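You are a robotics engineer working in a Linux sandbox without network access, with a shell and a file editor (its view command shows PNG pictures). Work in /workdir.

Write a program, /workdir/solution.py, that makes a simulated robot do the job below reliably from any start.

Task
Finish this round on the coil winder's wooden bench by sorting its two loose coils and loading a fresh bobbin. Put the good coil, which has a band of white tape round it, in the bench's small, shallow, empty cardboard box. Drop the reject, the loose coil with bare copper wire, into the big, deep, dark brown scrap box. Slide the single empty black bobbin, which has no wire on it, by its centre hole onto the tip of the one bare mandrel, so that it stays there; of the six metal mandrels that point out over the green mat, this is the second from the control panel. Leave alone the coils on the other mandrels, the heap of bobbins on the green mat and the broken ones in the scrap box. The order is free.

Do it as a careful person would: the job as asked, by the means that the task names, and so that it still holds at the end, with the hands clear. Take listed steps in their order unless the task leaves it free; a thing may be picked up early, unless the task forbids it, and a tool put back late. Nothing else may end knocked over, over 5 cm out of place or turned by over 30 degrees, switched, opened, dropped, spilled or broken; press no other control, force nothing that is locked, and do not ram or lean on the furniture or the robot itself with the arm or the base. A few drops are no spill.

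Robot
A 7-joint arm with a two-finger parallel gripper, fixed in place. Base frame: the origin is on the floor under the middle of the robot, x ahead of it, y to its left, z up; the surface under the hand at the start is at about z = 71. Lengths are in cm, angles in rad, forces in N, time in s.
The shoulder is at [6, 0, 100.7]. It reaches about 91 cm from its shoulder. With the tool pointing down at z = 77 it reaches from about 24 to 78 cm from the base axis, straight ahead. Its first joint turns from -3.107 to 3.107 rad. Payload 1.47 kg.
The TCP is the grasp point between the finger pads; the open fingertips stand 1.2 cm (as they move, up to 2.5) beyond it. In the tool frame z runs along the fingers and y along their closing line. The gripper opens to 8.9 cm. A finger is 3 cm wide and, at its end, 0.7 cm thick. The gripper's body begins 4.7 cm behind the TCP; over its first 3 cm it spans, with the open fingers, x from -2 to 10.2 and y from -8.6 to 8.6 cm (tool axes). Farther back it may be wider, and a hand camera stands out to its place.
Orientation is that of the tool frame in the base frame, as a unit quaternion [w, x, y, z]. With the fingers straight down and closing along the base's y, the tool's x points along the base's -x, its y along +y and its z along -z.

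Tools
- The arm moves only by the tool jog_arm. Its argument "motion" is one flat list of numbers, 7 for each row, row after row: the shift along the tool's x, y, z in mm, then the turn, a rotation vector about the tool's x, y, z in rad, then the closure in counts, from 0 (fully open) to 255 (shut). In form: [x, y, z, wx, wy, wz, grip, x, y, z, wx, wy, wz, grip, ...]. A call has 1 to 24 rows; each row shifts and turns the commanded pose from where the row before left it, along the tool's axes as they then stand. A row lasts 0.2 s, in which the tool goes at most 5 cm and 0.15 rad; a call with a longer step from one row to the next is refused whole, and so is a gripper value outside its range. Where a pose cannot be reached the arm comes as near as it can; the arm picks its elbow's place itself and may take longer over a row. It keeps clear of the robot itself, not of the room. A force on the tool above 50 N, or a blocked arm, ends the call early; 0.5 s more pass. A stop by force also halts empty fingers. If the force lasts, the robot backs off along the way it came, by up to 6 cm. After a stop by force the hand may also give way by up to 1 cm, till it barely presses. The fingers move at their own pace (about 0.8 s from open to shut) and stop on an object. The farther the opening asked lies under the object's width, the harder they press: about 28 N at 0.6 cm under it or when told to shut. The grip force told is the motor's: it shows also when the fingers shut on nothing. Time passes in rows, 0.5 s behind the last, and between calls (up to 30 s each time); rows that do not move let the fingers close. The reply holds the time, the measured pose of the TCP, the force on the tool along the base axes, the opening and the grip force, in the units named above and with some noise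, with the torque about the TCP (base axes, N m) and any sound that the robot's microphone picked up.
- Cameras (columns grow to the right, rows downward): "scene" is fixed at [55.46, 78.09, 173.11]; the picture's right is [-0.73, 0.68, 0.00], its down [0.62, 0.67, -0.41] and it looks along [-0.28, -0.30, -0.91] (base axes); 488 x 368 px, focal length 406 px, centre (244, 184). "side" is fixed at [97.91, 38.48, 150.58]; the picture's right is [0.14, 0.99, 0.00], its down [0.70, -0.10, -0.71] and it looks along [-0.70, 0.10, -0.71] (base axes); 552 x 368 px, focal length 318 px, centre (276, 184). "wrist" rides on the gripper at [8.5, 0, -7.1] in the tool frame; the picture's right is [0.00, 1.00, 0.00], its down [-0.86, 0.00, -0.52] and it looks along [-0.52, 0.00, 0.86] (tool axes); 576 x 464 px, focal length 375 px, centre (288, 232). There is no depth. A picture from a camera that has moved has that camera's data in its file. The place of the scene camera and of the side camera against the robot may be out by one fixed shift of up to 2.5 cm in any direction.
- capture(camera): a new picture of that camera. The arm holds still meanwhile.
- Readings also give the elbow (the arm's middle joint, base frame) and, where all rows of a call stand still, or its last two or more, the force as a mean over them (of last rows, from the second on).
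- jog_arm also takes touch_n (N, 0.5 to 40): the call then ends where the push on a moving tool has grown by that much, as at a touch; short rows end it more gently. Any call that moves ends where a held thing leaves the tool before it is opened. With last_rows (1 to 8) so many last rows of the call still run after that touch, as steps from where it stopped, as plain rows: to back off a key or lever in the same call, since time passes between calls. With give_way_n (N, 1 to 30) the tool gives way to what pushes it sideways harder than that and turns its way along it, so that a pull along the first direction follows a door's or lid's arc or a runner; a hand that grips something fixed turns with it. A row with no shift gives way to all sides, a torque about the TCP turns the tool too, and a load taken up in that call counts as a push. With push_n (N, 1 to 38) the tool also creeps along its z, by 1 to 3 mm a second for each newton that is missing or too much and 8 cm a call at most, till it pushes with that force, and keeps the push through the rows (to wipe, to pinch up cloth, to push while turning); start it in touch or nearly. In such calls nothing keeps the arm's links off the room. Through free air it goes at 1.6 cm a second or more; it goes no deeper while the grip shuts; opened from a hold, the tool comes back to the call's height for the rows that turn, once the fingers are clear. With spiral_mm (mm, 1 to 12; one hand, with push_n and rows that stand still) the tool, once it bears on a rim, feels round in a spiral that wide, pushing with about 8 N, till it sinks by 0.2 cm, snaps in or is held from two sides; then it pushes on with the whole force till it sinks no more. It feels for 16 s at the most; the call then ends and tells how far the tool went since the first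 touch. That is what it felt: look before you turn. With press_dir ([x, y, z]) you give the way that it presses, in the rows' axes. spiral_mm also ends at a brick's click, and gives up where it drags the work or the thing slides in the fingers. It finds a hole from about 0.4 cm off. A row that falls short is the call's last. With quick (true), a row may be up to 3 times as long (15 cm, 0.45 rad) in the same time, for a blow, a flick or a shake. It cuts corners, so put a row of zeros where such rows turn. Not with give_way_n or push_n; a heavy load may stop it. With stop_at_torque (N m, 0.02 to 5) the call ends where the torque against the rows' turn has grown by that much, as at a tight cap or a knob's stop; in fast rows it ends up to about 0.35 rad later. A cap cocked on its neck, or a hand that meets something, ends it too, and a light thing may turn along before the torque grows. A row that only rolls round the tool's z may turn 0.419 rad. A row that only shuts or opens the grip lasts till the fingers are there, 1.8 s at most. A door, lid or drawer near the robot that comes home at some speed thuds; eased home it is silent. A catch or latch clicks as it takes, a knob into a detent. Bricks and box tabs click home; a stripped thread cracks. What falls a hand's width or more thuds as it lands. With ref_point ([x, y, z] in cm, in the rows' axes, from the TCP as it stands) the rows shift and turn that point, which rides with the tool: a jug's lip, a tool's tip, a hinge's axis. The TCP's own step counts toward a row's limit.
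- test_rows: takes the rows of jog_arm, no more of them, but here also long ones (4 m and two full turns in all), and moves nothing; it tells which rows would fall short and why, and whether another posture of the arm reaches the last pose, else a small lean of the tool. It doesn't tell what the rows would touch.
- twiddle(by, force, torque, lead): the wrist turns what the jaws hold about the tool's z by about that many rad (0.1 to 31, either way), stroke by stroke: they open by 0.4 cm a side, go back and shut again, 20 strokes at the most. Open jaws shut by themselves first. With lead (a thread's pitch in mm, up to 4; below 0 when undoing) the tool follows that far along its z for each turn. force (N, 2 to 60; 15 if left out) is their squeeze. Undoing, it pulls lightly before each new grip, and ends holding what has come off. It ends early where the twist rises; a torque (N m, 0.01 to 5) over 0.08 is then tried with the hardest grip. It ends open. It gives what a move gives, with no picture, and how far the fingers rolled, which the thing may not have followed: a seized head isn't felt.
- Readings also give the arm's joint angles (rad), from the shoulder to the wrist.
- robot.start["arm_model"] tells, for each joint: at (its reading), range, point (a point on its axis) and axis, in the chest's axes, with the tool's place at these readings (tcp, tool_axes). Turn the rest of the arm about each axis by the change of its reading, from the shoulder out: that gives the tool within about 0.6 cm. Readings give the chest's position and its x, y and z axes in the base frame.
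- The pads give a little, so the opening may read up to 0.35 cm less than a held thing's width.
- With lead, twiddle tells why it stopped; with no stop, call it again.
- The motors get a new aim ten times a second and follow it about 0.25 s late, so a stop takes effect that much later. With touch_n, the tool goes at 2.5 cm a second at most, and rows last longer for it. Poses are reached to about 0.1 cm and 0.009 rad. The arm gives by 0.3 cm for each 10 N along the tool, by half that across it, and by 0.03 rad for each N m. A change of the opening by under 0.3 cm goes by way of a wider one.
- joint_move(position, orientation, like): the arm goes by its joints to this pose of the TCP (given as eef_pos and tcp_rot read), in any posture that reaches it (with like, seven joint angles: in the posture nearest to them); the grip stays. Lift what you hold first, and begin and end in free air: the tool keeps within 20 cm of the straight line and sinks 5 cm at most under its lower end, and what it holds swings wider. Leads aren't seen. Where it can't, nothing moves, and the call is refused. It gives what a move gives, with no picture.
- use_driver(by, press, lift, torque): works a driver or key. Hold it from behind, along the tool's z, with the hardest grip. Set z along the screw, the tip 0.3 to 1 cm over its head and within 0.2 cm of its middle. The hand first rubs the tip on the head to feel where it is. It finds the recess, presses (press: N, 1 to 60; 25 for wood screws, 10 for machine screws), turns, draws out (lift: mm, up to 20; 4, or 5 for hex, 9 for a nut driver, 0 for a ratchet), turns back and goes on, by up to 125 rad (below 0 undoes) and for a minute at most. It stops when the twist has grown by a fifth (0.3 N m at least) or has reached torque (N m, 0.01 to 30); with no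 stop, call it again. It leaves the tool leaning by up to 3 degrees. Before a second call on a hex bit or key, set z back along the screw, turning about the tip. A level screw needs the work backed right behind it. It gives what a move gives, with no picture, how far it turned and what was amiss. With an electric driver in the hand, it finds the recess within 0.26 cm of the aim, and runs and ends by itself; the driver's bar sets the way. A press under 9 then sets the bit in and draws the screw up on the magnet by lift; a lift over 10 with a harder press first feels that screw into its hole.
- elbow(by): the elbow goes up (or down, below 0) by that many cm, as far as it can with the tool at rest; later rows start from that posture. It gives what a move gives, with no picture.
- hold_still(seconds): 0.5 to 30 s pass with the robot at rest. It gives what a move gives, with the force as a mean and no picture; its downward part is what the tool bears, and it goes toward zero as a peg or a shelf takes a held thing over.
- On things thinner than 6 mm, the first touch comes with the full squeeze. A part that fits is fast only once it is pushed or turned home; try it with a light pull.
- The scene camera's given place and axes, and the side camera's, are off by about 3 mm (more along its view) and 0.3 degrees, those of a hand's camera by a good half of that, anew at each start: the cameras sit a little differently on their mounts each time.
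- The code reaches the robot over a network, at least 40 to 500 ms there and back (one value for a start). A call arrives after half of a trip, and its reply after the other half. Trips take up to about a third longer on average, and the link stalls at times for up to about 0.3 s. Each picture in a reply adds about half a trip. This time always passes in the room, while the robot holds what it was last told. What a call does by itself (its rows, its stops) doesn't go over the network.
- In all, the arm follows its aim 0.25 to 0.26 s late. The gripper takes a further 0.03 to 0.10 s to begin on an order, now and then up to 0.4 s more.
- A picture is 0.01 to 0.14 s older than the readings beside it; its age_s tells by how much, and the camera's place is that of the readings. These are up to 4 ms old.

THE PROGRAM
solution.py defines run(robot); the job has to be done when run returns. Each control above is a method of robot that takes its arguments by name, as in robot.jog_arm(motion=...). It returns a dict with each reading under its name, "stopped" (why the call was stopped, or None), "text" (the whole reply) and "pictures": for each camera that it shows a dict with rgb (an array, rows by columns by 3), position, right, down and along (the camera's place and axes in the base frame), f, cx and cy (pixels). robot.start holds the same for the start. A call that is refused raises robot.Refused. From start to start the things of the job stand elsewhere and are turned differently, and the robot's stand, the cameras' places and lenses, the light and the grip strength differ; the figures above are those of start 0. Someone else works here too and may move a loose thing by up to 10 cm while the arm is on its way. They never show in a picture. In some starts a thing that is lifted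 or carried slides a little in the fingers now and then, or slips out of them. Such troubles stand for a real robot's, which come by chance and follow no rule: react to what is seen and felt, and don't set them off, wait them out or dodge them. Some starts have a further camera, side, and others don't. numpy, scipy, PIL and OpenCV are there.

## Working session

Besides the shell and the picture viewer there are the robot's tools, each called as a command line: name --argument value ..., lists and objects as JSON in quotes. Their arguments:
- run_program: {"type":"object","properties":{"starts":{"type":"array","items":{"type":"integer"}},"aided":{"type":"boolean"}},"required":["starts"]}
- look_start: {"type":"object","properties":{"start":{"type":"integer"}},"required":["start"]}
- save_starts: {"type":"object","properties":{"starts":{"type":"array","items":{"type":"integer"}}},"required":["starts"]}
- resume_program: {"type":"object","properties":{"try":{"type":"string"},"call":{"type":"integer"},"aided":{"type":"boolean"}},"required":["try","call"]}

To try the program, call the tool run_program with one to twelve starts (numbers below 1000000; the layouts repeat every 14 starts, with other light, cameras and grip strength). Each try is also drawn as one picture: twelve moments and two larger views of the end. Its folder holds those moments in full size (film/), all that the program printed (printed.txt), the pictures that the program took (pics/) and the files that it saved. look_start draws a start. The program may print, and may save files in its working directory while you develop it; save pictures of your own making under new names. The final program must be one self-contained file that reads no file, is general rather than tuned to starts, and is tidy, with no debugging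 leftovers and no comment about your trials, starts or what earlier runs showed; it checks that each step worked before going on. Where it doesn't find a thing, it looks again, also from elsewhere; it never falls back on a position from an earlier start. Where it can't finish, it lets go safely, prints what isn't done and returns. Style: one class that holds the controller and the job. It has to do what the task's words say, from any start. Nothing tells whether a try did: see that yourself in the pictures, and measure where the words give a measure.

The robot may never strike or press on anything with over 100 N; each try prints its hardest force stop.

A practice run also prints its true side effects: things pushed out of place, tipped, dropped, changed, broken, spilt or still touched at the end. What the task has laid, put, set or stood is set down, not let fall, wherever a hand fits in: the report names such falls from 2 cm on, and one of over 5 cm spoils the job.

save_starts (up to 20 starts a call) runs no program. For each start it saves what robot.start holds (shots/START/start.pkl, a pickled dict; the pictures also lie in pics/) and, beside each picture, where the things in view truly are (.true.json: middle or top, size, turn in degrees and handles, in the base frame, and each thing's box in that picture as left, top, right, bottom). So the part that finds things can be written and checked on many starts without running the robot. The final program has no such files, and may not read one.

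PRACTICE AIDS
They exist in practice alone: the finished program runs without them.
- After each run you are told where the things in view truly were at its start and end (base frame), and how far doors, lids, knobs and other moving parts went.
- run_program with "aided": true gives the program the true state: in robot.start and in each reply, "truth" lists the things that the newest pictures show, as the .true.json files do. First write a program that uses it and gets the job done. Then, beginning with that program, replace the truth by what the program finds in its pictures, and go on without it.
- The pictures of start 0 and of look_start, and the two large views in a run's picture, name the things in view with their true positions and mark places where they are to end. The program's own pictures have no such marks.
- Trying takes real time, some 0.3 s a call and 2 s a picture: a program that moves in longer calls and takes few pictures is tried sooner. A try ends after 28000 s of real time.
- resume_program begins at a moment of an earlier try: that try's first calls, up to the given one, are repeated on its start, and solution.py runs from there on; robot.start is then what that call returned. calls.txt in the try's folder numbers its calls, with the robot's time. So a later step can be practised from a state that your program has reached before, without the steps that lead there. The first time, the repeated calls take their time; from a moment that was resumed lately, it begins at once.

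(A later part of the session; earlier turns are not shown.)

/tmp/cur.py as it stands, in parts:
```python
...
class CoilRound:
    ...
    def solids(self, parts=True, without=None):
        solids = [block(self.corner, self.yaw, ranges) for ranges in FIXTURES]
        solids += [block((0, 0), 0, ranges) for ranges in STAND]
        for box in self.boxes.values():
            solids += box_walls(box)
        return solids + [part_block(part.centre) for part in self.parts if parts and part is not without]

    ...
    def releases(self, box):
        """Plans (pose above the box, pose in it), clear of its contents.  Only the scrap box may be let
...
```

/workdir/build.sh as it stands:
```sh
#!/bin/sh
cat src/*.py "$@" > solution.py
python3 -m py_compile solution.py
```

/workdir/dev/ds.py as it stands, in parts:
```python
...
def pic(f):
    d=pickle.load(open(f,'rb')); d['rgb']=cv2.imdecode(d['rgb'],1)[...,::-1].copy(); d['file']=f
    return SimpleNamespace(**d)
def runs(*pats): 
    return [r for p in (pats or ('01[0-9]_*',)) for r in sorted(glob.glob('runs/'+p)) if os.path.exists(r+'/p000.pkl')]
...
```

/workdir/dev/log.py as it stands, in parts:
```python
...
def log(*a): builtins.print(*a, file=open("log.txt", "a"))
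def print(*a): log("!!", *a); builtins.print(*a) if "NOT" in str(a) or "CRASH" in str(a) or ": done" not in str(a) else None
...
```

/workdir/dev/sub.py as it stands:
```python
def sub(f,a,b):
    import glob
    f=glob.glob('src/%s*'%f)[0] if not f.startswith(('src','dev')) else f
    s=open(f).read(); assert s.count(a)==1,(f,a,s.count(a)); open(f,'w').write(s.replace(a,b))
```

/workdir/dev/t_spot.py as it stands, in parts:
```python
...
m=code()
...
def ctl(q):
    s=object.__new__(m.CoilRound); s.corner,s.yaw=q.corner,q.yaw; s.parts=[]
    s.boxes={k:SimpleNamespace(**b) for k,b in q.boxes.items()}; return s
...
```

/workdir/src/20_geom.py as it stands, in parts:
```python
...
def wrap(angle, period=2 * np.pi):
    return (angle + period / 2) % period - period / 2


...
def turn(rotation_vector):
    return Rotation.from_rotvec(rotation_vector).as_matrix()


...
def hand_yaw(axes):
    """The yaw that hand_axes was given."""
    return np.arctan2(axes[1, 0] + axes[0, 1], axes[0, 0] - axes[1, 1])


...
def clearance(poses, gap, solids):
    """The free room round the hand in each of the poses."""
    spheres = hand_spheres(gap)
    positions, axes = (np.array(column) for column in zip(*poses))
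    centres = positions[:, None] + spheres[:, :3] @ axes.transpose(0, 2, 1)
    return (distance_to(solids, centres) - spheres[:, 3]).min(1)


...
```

View /workdir/runs/031_start427/film.png

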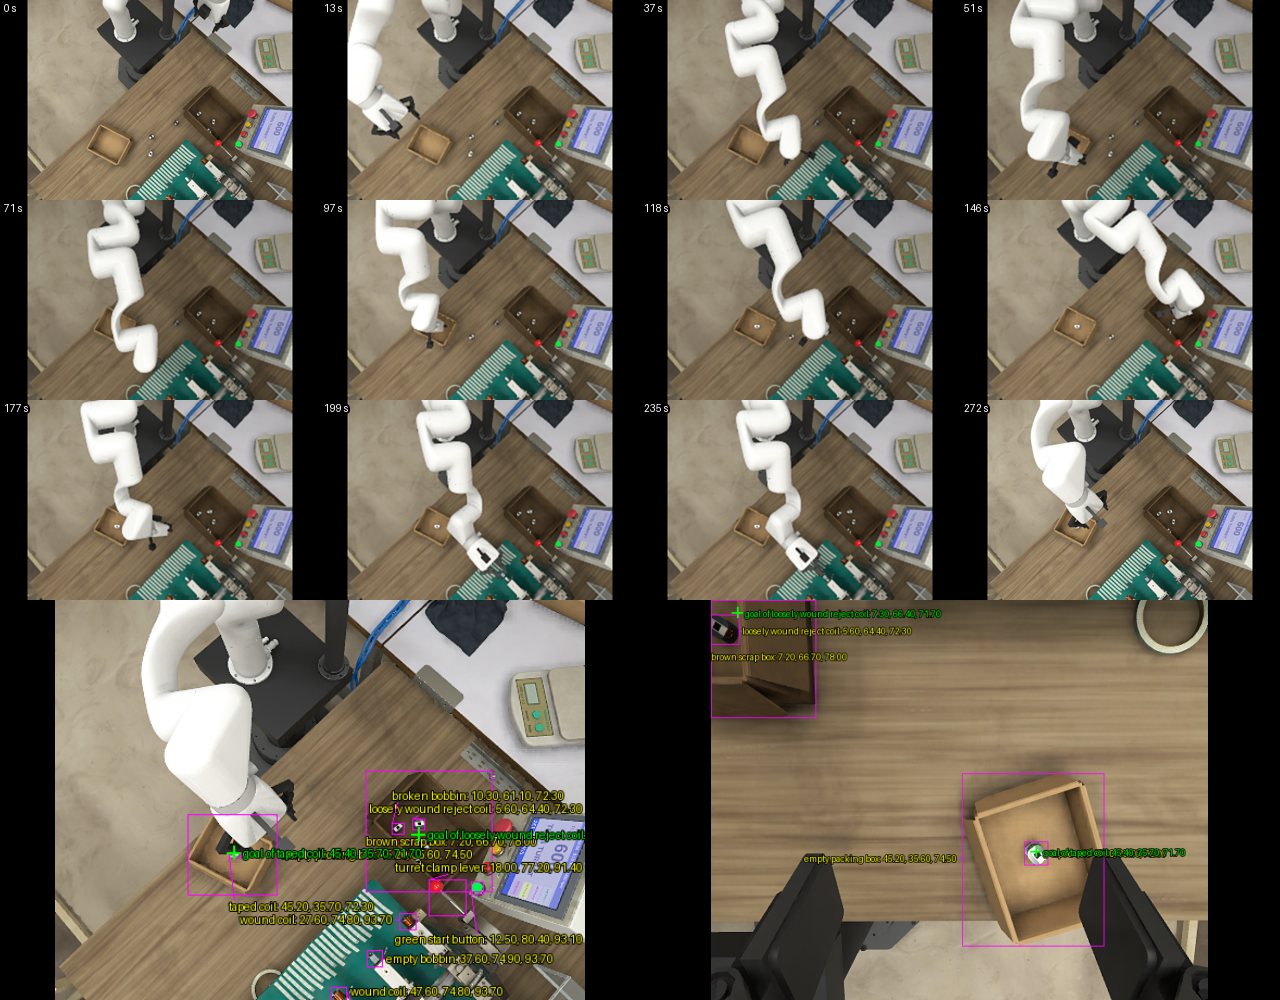

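```bash
cd /workdir && grep -h -A2 'into the scrap' runs/025_*/log.txt runs/030_*/log.txt | grep -vE '^--|  p0' | cut -c1-120; cat dev/t_spot.py | head -40; ls runs/031_start424 runs/031_start424/* | head -70
```

```text
   into the scrap box 0 [-18.8   -3.61  76.62] tw -1.5 lean 0.00 room 1.1 [ 1.54  0.52  0.05  1.41 -0.02  1.21  1.49]
   [stop 123.7] stopped in row 12: the force on the tool changed by as much  [5.92, 61.64, 76.82] 2.36
   into the scrap box 0 [-21.03  -0.46  76.62] tw -1.2 lean 0.00 room 1.1 [ 1.59  0.64  0.02  1.22 -0.02  1.28  1.25]
   [stop 151.7] stopped in row 12: the force on the tool changed by as much  [3.75, 64.28, 76.84] 2.33
   into the scrap box 0 [-16.44 -11.97  76.62] tw -1.6 lean 0.00 room 1.1 [-0.11 -0.14  0.02  2.27  0.01  1.    1.64]
   [stop 131.1] stopped in row 12: the force on the tool changed by as much  [47.74, -3.54, 76.78] 2.34
   into the scrap box 0 [-19.72  -1.14  76.62] tw -0.8 lean 0.00 room 1.4 [-0.11  0.23  0.02  1.83 -0.01  1.08  0.79]
   to look 0 [-17.87  -3.27 106.71] tw 0.1 lean 0.50 room 9.4 [-0.13 -0.24 -0.02  2.19  0.1   0.69 -0.21]
   into the scrap box 0 [-11.9    1.36  82.97] tw 2.3 lean 0.20 room 2.3 [ 1.15  0.81  0.05  1.   -0.13  1.15 -2.2 ]
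   to look 0 [-13.75  -0.27 106.71] tw -0.4 lean 0.50 room 6.4 [ 1.24  0.49  0.01  1.27 -0.28  0.94  0.58]
   into the scrap box 0 [-12.73  -1.35  82.62] tw -2.2 lean 0.00 room 2.5 [-0.23  0.25 -0.01  1.81  0.    1.09  2.17]
   to look 0 [-14.7   -3.61 106.71] tw 0.2 lean 0.50 room 9.7 [-0.18 -0.24 -0.05  2.19  0.15  0.7  -0.31]
   into the scrap box 0 [-16.95 -10.53  76.62] tw -0.8 lean 0.00 room 1.1 [ 1.55  0.27 -0.02  1.78 -0.    1.09  0.77]
   [stop 152.6] stopped in row 12: the force on the tool changed by as much  [7.77, 54.53, 76.82] 2.34
   into the scrap box 0 [-14.95  -6.48  77.2 ] tw 0.5 lean 0.40 room 2.1 [ 1.51  0.17  0.08  2.07 -0.04  0.51 -0.47]
   to look 0 [-13.88 -13.32 106.71] tw 0.0 lean 0.50 room 19.4 [ 1.51 -0.23  0.05  2.19  0.02  0.68 -0.02]
   into the scrap box 0 [-16.85   3.3   79.2 ] tw 1.1 lean 0.40 room 1.1 [ 1.51  0.67  0.04  1.32 -0.02  0.76 -1.08]
   to look 0 [-15.    -1.64 106.71] tw 0.1 lean 0.50 room 7.8 [ 1.49  0.35  0.02  1.5   0.03  0.8  -0.08]
   into the scrap box 0 [-20.31 -11.17  76.62] tw 0.0 lean 0.00 room 1.1 [ 1.56  0.25  0.04  1.8  -0.01  1.09 -0.03]
   [stop 141.9] stopped in row 12: the force on the tool changed by as much  [4.81, 53.93, 76.8] 2.58
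   into the scrap box 0 [-19.28   1.21  74.37] tw -1.0 lean 0.20 room 2.1 [-0.11  0.18  0.02  1.96 -0.02  0.81  1.03]
   [stop 135.4] stopped in row 16: the force on the tool changed by as much  [61.31, -5.42, 74.31] 2.53
   into the scrap box 0 [-25.68   2.03  81.2 ] tw -1.0 lean 0.40 room 2.1 [ 1.7   0.61 -0.03  1.41 -0.04  0.72  1.07]
   to look 0 [-23.18  -0.15 106.71] tw -0.1 lean 0.50 room 6.3 [ 1.6   0.39  0.05  1.43 -0.08  0.82  0.12]
   into the scrap box 0 [-16.96  -3.71  74.02] tw -1.1 lean 0.00 room 1.5 [ 1.52  0.51  0.03  1.44 -0.01  1.2   1.06]
   [stop 135.8] stopped in row 17: the force on the tool changed by as much  [7.72, 61.11, 74.15] 2.36
   into the scrap box 0 [-14.92  -6.59  77.2 ] tw 0.5 lean 0.40 room 2.1 [ 1.54  0.17  0.05  2.06 -0.03  0.51 -0.47]
   to look 0 [-13.86 -13.43 106.71] tw 0.0 lean 0.50 room 19.6 [ 1.54 -0.23  0.03  2.19  0.01  0.68 -0.01]
   into the scrap box 0 [-18.64  -3.38  76.62] tw -1.5 lean 0.00 room 1.1 [ 1.54  0.52  0.04  1.41 -0.02  1.21  1.49]
   [stop 125.8] stopped in row 12: the force on the tool changed by as much  [5.92, 61.55, 76.81] 2.36
   into the scrap box 0 [-15.43  -7.6   78.97] tw 0.5 lean 0.20 room 2.3 [ 1.52  0.22  0.08  1.91 -0.03  0.81 -0.47]
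   to look 0 [-13.91 -13.3  106.71] tw 0.0 lean 0.50 room 19.4 [ 1.52 -0.24  0.04  2.19  0.03  0.69 -0.03]
   into the scrap box 0 [-15.4   -7.63  78.97] tw 0.5 lean 0.20 room 2.3 [ 1.55  0.22  0.04  1.91 -0.02  0.81 -0.48]
   to look 0 [-13.87 -13.31 106.71] tw 0.0 lean 0.50 room 19.4 [ 1.6  -0.24 -0.03  2.19 -0.01  0.69  0.01]
   into the scrap box 0 [-18.64  -3.47  76.62] tw -1.5 lean 0.00 room 1.1 [ 1.54  0.53  0.04  1.4  -0.02  1.22  1.48]
   [stop 135.1] stopped in row 12: the force on the tool changed by as much  [6.17, 61.57, 76.83] 2.36
   into the scrap box 0 [-14.98  -6.74  77.2 ] tw 0.5 lean 0.40 room 2.1 [ 1.47  0.17  0.12  2.07 -0.04  0.51 -0.47]
   to look 0 [-13.9  -13.58 106.71] tw 0.0 lean 0.50 room 19.7 [ 1.6  -0.23 -0.03  2.19 -0.    0.68 -0.01]
   into the scrap box 0 [-18.63  -3.53  76.62] tw -1.5 lean 0.00 room 1.1 [ 1.54  0.51  0.04  1.42 -0.02  1.21  1.48]
   [stop 128.6] stopped in row 12: the force on the tool changed by as much  [6.36, 61.23, 76.8] 2.35
   into the scrap box 0 [-14.96  -6.62  77.2 ] tw 0.5 lean 0.40 room 2.1 [ 1.54  0.16  0.05  2.07 -0.03  0.51 -0.47]
   to look 0 [-13.9  -13.46 106.71] tw 0.0 lean 0.50 room 19.6 [ 1.51 -0.24  0.05  2.2   0.02  0.68 -0.02]
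   into the scrap box 0 [-18.62  -3.44  76.62] tw -1.5 lean 0.00 room 1.1 [ 1.53  0.52  0.05  1.41 -0.03  1.21  1.49]
   [stop 137.0] stopped in row 12: the force on the tool changed by as much  [6.19, 61.46, 76.82] 2.38
   into the scrap box 0 [-15.41  -7.66  78.97] tw 0.5 lean 0.20 room 2.3 [ 1.55  0.23  0.06  1.89 -0.03  0.82 -0.47]
   to look 0 [-13.89 -13.34 106.71] tw 0.0 lean 0.50 room 19.5 [ 1.6  -0.23 -0.03  2.19 -0.01  0.68  0.01]
   into the scrap box 0 [-18.72  -3.47  76.62] tw -1.5 lean 0.00 room 1.1 [ 1.54  0.51  0.04  1.42 -0.02  1.2   1.48]
   [stop 140.5] stopped in row 12: the force on the tool changed by as much  [6.11, 61.37, 76.82] 2.35
import sys; sys.path.insert(0,'dev')
from ds import *
m=code()
NAMES = {m.GOOD: "taped coil", m.REJECT: "loosely wound reject coil", m.BOBBIN: "empty bobbin"}
def ctl(q):
    s=object.__new__(m.CoilRound); s.corner,s.yaw=q.corner,q.yaw; s.parts=[]
    s.boxes={k:SimpleNamespace(**b) for k,b in q.boxes.items()}; return s
if __name__=='__main__':
  mode=sys.argv[1]
  for r in runs(*sys.argv[2:]):
    P=pics(r); print(r)
    for i,q in enumerate(P):
        tags=[t for t in q.tags if t!='picture']
        if q.corner is None: continue
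        if not q.boxes: q.boxes=next((p.boxes for p in P[i:] if p.boxes),{}); 
        if 'overview' in tags: n=next((p for p in P[i:] if 'overview' not in p.tags),q); q.corner,q.yaw=n.corner,n.yaw
        s=ctl(q); p=prep(m,q); B=lambda x:((x-q.corner)@m.turn(q.yaw*m.UP))[:2]
        f=lambda S:' '.join('(%.0f %.0f %.2f)'%(*B(x),c) for x,c in zip(S,m.spots.scores))
        if 'o' in mode and 'overview' in tags: print(' ',i,'ov',f(s.loose_spots(p,71.)[1]))
        if 'm' in mode and tags[1:3]==['look_down','locate']: print(' ',i,'mat',f(s.loose_spots(p,80.)[1]))
        if 'b' in mode and 'measure_box' in tags:
            n=P[min(i+1,len(P)-1)]
            b=min((SimpleNamespace(**b) for b in n.boxes.values()),key=lambda b:np.linalg.norm(m.project(p,b.centre)-[288,232]))
            print(' ',i,b.name,f(s.contents(p,b)[0]))
        if 'f' in mode and ('look_aslant' in tags or tags[0]=='pick'):
            for floor in (71.,80.):
                v,S=s.loose_spots(p,floor); sc=m.spots.scores
                if not S: continue
                k=np.argmin([np.linalg.norm(m.project(p,x)-[288,300]) for x in S]); t0=time.time()
                t=m.fit_part(v,S[k],floor)
                print(' ',i,tags[0][:4],'F%d'%floor,'s%.2f'%sc[k],'q%.2f c%.2f'%m.fit_part.q,m.fit_part.all,t and '%s %.0f ly%d %s'%(t.centre[:2],np.degrees(t.yaw)%180,t.lying,t.looks and np.array([t.looks[k] for k in m.KINDS])))
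runs/031_start424/calls.txt
runs/031_start424/film.png
runs/031_start424/log.txt
runs/031_start424/p000.pkl
runs/031_start424/p001.pkl
runs/031_start424/p002.pkl
runs/031_start424/p003.pkl
runs/031_start424/p004.pkl
runs/031_start424/p005.pkl
runs/031_start424/p006.pkl
runs/031_start424/p007.pkl
runs/031_start424/p008.pkl
runs/031_start424/p009.pkl
runs/031_start424/p010.pkl
runs/031_start424/p011.pkl
runs/031_start424/p012.pkl
runs/031_start424/p013.pkl
runs/031_start424/p014.pkl
runs/031_start424/p015.pkl
runs/031_start424/p016.pkl
runs/031_start424/p017.pkl
runs/031_start424/p018.pkl
runs/031_start424/p019.pkl
runs/031_start424/p020.pkl
runs/031_start424/p021.pkl
runs/031_start424/p022.pkl
runs/031_start424/p023.pkl
runs/031_start424/p024.pkl
runs/031_start424/printed.txt
runs/031_start424/solution.py

runs/031_start424:
calls.txt
film
film.png
log.txt
p000.pkl
p001.pkl
p002.pkl
p003.pkl
p004.pkl
p005.pkl
p006.pkl
p007.pkl
p008.pkl
p009.pkl
p010.pkl
p011.pkl
p012.pkl
p013.pkl
p014.pkl
p015.pkl
p016.pkl
p017.pkl
p018.pkl
p019.pkl
p020.pkl
p021.pkl
p022.pkl
p023.pkl
p024.pkl
pics
printed.txt
solution.py

runs/031_start424/film:
00_0s.png
01_12s.png
02_25s.png
03_48s.png
```

```bash
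cd /workdir && cat dev/ds.py; cat > dev/t_rel.py <<'E'
import sys,re; sys.path.insert(0,'dev')
from t_spot import *
import pickle
np.set_printoptions(precision=1,suppress=True,linewidth=200)
for r in runs(*sys.argv[1:]):
    L=open(r+'/log.txt').read().split('\n')
    i=next((i for i,l in enumerate(L) if 'into the scrap' in l),None)
    if i is None: continue
    q=pic(r+'/'+L[i+1].split()[0]+'.pkl'); s=ctl(q); b=s.boxes['scrap box']
    s.shoulder=np.array([6,0,100.7]); s.joints=np.zeros(7)
    R=m.turn(b.yaw*m.UP)
    print(r[-8:],'box',b.centre,'%.2f'%b.yaw,'contents',[((c-b.centre)@R)[:2] for c in b.contents])
    P=s.releases(b); seen=set()
    for k,(hi,lo) in enumerate(P):
        z=int(lo[0][2]//2)
        if z in seen or lo[0][2]>P[0][1][0][2]+0.1: continue
        seen.add(z)
        sol=s.solids()
        path=[(lo[0]+h*m.UP,lo[1]) for h in np.arange(0,20,1)]
        print('   ',k,((lo[0]-b.centre)@R)[:2],'z %.1f'%lo[0][2],'yaw %.2f'%m.wrap(m.hand_yaw(lo[1])-b.yaw),'lean %.1f'%np.arccos(-lo[1][2,2]*.99999),'room %.1f'%m.clearance(path,3.7,sol).min(),'near %.1f'%min([np.linalg.norm((lo[0]+2.5*lo[1][:,2]-c)[:2]) for c in b.contents],default=99))
E
python3 dev/t_rel.py '031_*'
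```

```text
import sys,glob,pickle,json,time,os
sys.path.insert(0,'dev')
import cv2,numpy as np
from types import SimpleNamespace
from u import grid,save,gam
np.set_printoptions(precision=2, suppress=True, linewidth=200)
def code(*files):
    src=''.join(open(f).read() for f in (files or sorted(glob.glob('src/*.py'))))
    for a,b in (("    return list(grid[peaks]","    spots.scores = np.sort(score[peaks])[::-1]\n"),("    if quality < 0.55 or cover","    fit_part.q = quality, cover; fit_part.all = np.array([f[1] for f in fits])\n"),("        pale = ramp(","        fit_part.b = brightness\n"),("    if core.any():","    part.quality = quality\n")):
        assert a in src, a; src=src.replace(a,b+a)
    open('/tmp/cur.py','w').write(src)
    import importlib.util
    spec=importlib.util.spec_from_file_location('cur','/tmp/cur.py'); m=importlib.util.module_from_spec(spec); spec.loader.exec_module(m); return m
def pic(f):
    d=pickle.load(open(f,'rb')); d['rgb']=cv2.imdecode(d['rgb'],1)[...,::-1].copy(); d['file']=f
    return SimpleNamespace(**d)
def runs(*pats): 
    return [r for p in (pats or ('01[0-9]_*',)) for r in sorted(glob.glob('runs/'+p)) if os.path.exists(r+'/p000.pkl')]
def pics(run,tag=None):
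    out=[pic(f) for f in sorted(glob.glob(run+'/p*.pkl'))]
    return [p for p in out if tag is None or tag in p.tags]
def shot(s,cam='scene'):
    d=pickle.load(open(f'shots/{s}/start.pkl','rb'))
    if cam not in d['pictures']: return None
    p=SimpleNamespace(**d['pictures'][cam]); p.pose=p.gap=None; p.T={}
    for f in glob.glob(f'shots/{s}/pics/*.true.json'):
        for t in json.load(open(f))['things']:
            if t['name']=='empty bobbin' and t['centre'][2]>73: continue
            p.T[t['name']]=t
    return p
def hdg(a): return np.array([np.cos(a),np.sin(a),0])
def bench(T):
    m=T["second side A mandrel"]; yaw=np.radians(m["yaw"])
    c=np.array(m["top"])-hdg(yaw+np.pi/2)*9.73-hdg(yaw)*12.77; c[2]=80
    return c,yaw
def prep(m,q): 
    d=dict(vars(q)); pose,gap=d.pop('pose'),d.get('gap'); return m.prepared(d,pose,gap)
start424 box [ 5.9 64.8 85. ] 0.33 contents [array([ 3.3, -5.3]), array([0.8, 2.9]), array([6. , 4.5])]
    0 [-1.7 -2. ] z 82.6 yaw 0.79 lean 0.0 room 2.3 near 5.5
    9 [-3.4  0. ] z 80.6 yaw 0.00 lean 0.0 room 2.6 near 5.1
    17 [-5.1 -2. ] z 78.6 yaw 0.00 lean 0.0 room 1.2 near 7.7
    1273 [-0.2 -0.5] z 77.0 yaw 1.57 lean 0.2 room 1.3 near 3.0
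start425 box [ 5. 69. 85.] 1.53 contents [array([5.8, 4.7]), array([ 3. , -5.3]), array([0.7, 3. ])]
    0 [-2.2 -2.1] z 77.0 yaw 0.00 lean 0.2 room 1.3 near 5.6
start426 box [ 9.9 62.2 85. ] -0.29 contents [array([5.8, 4.2]), array([0.7, 2.5]), array([ 2.9, -5.6])]
    0 [-3.4 -2. ] z 82.6 yaw -3.14 lean 0.0 room 2.5 near 6.1
    2 [-4.9 -0.5] z 79.0 yaw 0.00 lean 0.2 room 1.7 near 6.3
    4 [-4.8  1.1] z 74.6 yaw 0.00 lean 0.4 room 1.0 near 5.8
    7 [-5.1  0. ] z 80.6 yaw -3.14 lean 0.0 room 1.6 near 6.3
    37 [-4.8  1.1] z 77.2 yaw 0.00 lean 0.4 room 1.1 near 5.8
start427 box [ 7.2 66.4 85. ] 3.13 contents [array([-3.3,  5.4]), array([-0.8, -2.8]), array([-5.9, -4.7])]
    0 [1.7 2. ] z 82.6 yaw 2.75 lean 0.0 room 2.2 near 5.4
    8 [5.1 2. ] z 78.6 yaw 0.00 lean 0.0 room 1.2 near 7.6
    20 [5.1 0.5] z 81.0 yaw 0.00 lean 0.2 room 1.5 near 6.5
start428 box [50.9 -6.3 85. ] 1.81 contents [array([-3.2,  5.3]), array([-5.8, -4.6]), array([-0.7, -2.9])]
    0 [1.7 2. ] z 82.6 yaw -2.36 lean 0.0 room 2.3 near 5.5
    10 [ 3.4 -0. ] z 80.6 yaw -3.14 lean 0.0 room 2.6 near 5.0
    15 [5.1 2. ] z 78.6 yaw -3.14 lean 0.0 room 1.2 near 7.6
    1284 [0.1 0.5] z 77.0 yaw -1.57 lean 0.2 room 1.4 near 3.0
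start429 box [60.9 -7.  85. ] 1.48 contents [array([-3.1,  5.4]), array([-0.8, -2.9]), array([-5.8, -4.5])]
    0 [1.7 2. ] z 82.6 yaw -3.14 lean 0.0 room 2.5 near 5.5
    8 [5.1 2. ] z 78.6 yaw 0.00 lean 0.0 room 1.2 near 7.6
    12 [1.7 2. ] z 80.6 yaw -2.75 lean 0.0 room 1.4 near 5.5
start430 box [35.3 68.9 85. ] 0.69 contents [array([ 3.1, -5.4]), array([5.8, 4.6]), array([0.7, 3.1])]
    0 [-2.2 -2.1] z 83.0 yaw 2.75 lean 0.2 room 2.2 near 5.6
    5 [-3.9 -0. ] z 81.0 yaw 3.14 lean 0.2 room 1.9 near 5.1
start431 box [ 60. -10.  85.] 3.11 contents [array([-5.8, -4.6]), array([-3. ,  5.3]), array([-0.7, -3. ])]
    0 [1.7 2. ] z 82.6 yaw 0.79 lean 0.0 room 2.3 near 5.6
    3 [ 5.1 -0. ] z 80.6 yaw 3.14 lean 0.0 room 1.6 near 6.5
    4 [ 5.1 -2. ] z 78.6 yaw 3.14 lean 0.0 room 1.2 near 5.8
    1069 [-1.2  2.1] z 77.0 yaw -1.57 lean 0.2 room 1.0 near 3.5
start432 box [ 7.5 58.2 85. ] 1.17 contents [array([ 3.2, -5.4]), array([5.8, 4.7]), array([0.7, 2.9])]
    0 [-1.7 -2. ] z 82.6 yaw 0.39 lean 0.0 room 2.5 near 5.5
    7 [-3.4  0. ] z 80.6 yaw 0.00 lean 0.0 room 2.6 near 5.0
    11 [-5.1 -2. ] z 78.6 yaw 0.00 lean 0.0 room 1.2 near 7.6
    282 [ 4.2 -0.4] z 77.2 yaw 0.39 lean 0.4 room 1.1 near 4.7
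start433 box [ 6.3 55.4 85. ] 1.31 contents [array([-3.1,  5.4]), array([-0.7, -2.9]), array([-5.8, -4.7])]
    0 [2.4 1.8] z 79.2 yaw 0.39 lean 0.4 room 2.3 near 6.4
    52 [2.4 3.8] z 77.2 yaw -1.57 lean 0.4 room 1.5 near 6.6
start434 box [ 9.9 72.2 85. ] 1.47 contents [array([-5.9, -4.7]), array([-3.2,  5.3]), array([-0.9, -2.9])]
    0 [0.7 1.9] z 85.2 yaw 2.75 lean 0.4 room 2.0 near 5.6
    5 [0.3 2. ] z 83.3 yaw -0.79 lean 0.6 room 1.2 near 5.6
    297 [-2.7 -0.1] z 81.2 yaw 0.00 lean 0.4 room 1.0 near 3.0
start435 box [ 4.  57.5 85. ] 1.23 contents [array([5.8, 4.6]), array([ 3.1, -5.3]), array([0.6, 3. ])]
    0 [-1.7 -2. ] z 82.6 yaw 0.39 lean 0.0 room 2.5 near 5.5
    7 [-3.4  0. ] z 80.6 yaw 0.00 lean 0.0 room 2.6 near 5.0
    11 [-5.1 -2. ] z 78.6 yaw 0.00 lean 0.0 room 1.2 near 7.6
    268 [ 4.2 -0.4] z 77.2 yaw 0.39 lean 0.4 room 1.1 near 4.6
```

```bash
cd /workdir && cp src/70_job.py /tmp/70_job.bak && python3 - <<'E'
import sys; sys.path.insert(0,'dev')
from sub import sub
sub('70',"cost += sum(2 * max(0, 5.5 - np.linalg.norm((place - spot)[:2])) for spot in box.contents)","cost += sum(max(0, 6.8 - np.linalg.norm((place - spot)[:2])) ** 2 for spot in box.contents) / 2")
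E
python3 dev/t_rel.py '031_*' '025_*' | grep -E '^start|^    0 ' | cut -c1-70 | paste - - | awk '{$2="";$3="";print}' | sed 's/contents.*\] *0 \[/[/'; awk 'length>120' src/*.py
```

```text
start424   5.9 64.8 85. ] 0.33 contents [array([ 3.3, -5.3]), arra 0 [-3.4 -2. ] z 82.6 yaw 0.00 lean 0.0 room 2.5 near 6.5
start425   5. 69. 85.] 1.53 contents [array([5.8, 4.7]), array([ 3 0 [-5.1 -0. ] z 80.6 yaw 0.00 lean 0.0 room 1.6 near 6.5
start426   9.9 62.2 85. ] -0.29 contents [array([5.8, 4.2]), array 0 [-3.4 -2. ] z 82.6 yaw -3.14 lean 0.0 room 2.5 near 6.1
start427   7.2 66.4 85. ] 3.13 contents [array([-3.3, 5.4]), arra 0 [3.4 2. ] z 82.6 yaw 0.00 lean 0.0 room 2.0 near 6.4
start428   -6.3 85. ] 1.81 contents [array([-3.2, 5.3]), arra 0 [3.4 2. ] z 82.6 yaw -3.14 lean 0.0 room 2.5 near 6.4
start429   -7. 85. ] 1.48 contents [array([-3.1, 5.4]), arra 0 [3.4 2. ] z 82.6 yaw 0.00 lean 0.0 room 2.5 near 6.4
start430   68.9 85. ] 0.69 contents [array([ 3.1, -5.4]), arra 0 [-3.9 -2.1] z 83.0 yaw 3.14 lean 0.2 room 2.3 near 6.5
start431   60. -10. 85.] 3.11 contents [array([-5.8, -4.6]), arra 0 [ 5.1 -0. ] z 80.6 yaw 3.14 lean 0.0 room 1.6 near 6.5
start432   7.5 58.2 85. ] 1.17 contents [array([ 3.2, -5.4]), arra 0 [-3.4 -2. ] z 82.6 yaw 0.00 lean 0.0 room 2.5 near 6.4
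start433   6.3 55.4 85. ] 1.31 contents [array([-3.1, 5.4]), arra 0 [2.4 1.8] z 79.2 yaw 0.39 lean 0.4 room 2.3 near 6.4
start434   9.9 72.2 85. ] 1.47 contents [array([-5.9, -4.7]), arra 0 [0.7 1.9] z 85.2 yaw 2.75 lean 0.4 room 2.0 near 5.6
start435   4. 57.5 85. ] 1.23 contents [array([5.8, 4.6]), array( 0 [-3.4 -2. ] z 82.6 yaw 0.00 lean 0.0 room 2.5 near 6.4
start412   9.7 62.5 85. ] -0.30 contents [array([5.8, 4.3]), array 0 [-3.4 -2. ] z 82.6 yaw -3.14 lean 0.0 room 2.5 near 6.1
start413   7.1 66.3 85. ] -0.02 contents [array([0.7, 2.8]), array 0 [-3.4 -2. ] z 82.6 yaw -3.14 lean 0.0 room 2.2 near 6.4
start414   -6.4 85. ] 1.81 contents [array([-3.2, 5.3]), arra 0 [3.4 2. ] z 82.6 yaw 3.14 lean 0.0 room 2.5 near 6.4
start415   -6.9 85. ] 1.48 contents [array([-3.1, 5.3]), arra 0 [3.4 2. ] z 82.6 yaw 0.00 lean 0.0 room 2.5 near 6.4
start416   68.8 85. ] 0.68 contents [array([ 3.1, -5.4]), arra 0 [-3.9 -2.1] z 83.0 yaw -3.14 lean 0.2 room 2.3 near 6.5
start417   60.2 -10.2 85. ] -0.05 contents [array([5.6, 4.7]), ar 0 [-5.1 -0. ] z 80.6 yaw 0.00 lean 0.0 room 1.6 near 6.5
start418   7.3 58.4 85. ] 1.16 contents [array([5.8, 4.7]), array( 0 [-3.4 -2. ] z 82.6 yaw 0.00 lean 0.0 room 2.5 near 6.4
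start419   6.2 55.7 85. ] 1.30 contents [array([-5.8, -4.7]), arra 0 [2.4 1.8] z 79.2 yaw 0.39 lean 0.4 room 2.3 near 6.4
start420   72.4 85. ] 1.46 contents [array([-3.2, 5.3]), arra 0 [0.7 1.9] z 85.2 yaw 2.75 lean 0.4 room 2.1 near 5.6
start421   4.1 57.7 85. ] 1.23 contents [array([5.9, 4.4]), array( 0 [-3.4 -2. ] z 82.6 yaw 0.00 lean 0.0 room 2.5 near 6.3
start422   -7.7 85. ] 0.06 contents [array([-5.9, -4.7]), arra 0 [2.4 4.1] z 77.2 yaw -1.57 lean 0.4 room 1.6 near 6.6
start423   1.6 73.6 85. ] 2.59 contents [array([-5.9, -4.6]), arra 0 [3.1 4.5] z 85.0 yaw 1.57 lean 0.2 room 2.1 near 6.6
```

```bash
cd /workdir && ./build.sh && wc -l solution.py && grep -nE 'open\(|pickle|truth|imwrite|log\(' solution.py; python3 -m pyflakes solution.py 2>/dev/null; md5sum solution.py; grep -n '#' solution.py | grep -v -- '-----'
```

```text
1258 solution.py
243:    red, green, blue = cv2.split(np.log(cv2.GaussianBlur(np.float32(picture.rgb), (0, 0), 0.7) + 3))
45e8acde8fa792399e344352b4529296  solution.py
18:# The workplace, in the bench frame.
21:FIXTURES = [  # x, y and z ranges
22:    ((0, 66), (0, 40), (78.7, 80)),  # the plate under the mat
23:    ((0, 66), (6, 40), (71, 79)),  # its foot
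24:    ((-5, 80), (8.6, 14), (91, 97)),  # the row of mandrels
25:    ((-5, 80), (12.5, 60), (71, 100)),  # the turret and its frame
26:    ((-5, 80), (22, 60), (71, 115)),  # the wire guides
27:    ((-9.5, -5), (8, 25), (88.5, 98)),  # the clamp lever
28:    ((-33, -9), (8.5, 40), (86, 100)),  # the control panel's buttons
29:    ((-33, -9), (12, 40), (100, 118)),  # its screen
31:OPEN_GROUND = {BENCH_Z: ((-29, 66), (-39.4, 12)), MAT_Z: ((0.3, 50), (0.3, 13))}  # where a loose part may be
38:# The hand and the arm.
41:FINGERTIP = 2.52  # beyond the TCP, with a part between the pads
43:STAND = [((-16, 16), (-15, 15), (0, 74.5)), ((-2, 14), (-8, 8), (74, 108))]  # base frame
46:HOP = np.array([0.5, 0.6, 0.8, 0.8, 1.0, 0.9, 2.0])  # the most that each joint turns in one joint move
413:# A part's faces, with z along its hole, and which of them are alike in the maps marked, wire and shade.
573:        self.under_way = False  # the part was lifted, and it is not yet known where it came to rest
574:        self.grip = None  # the held part's centre in the tool frame, and its pitch
575:        self.way_out = []  # poses to go back through, the last first
578:        self.covered = {}  # for each coil, the area that was covered in its box before
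```

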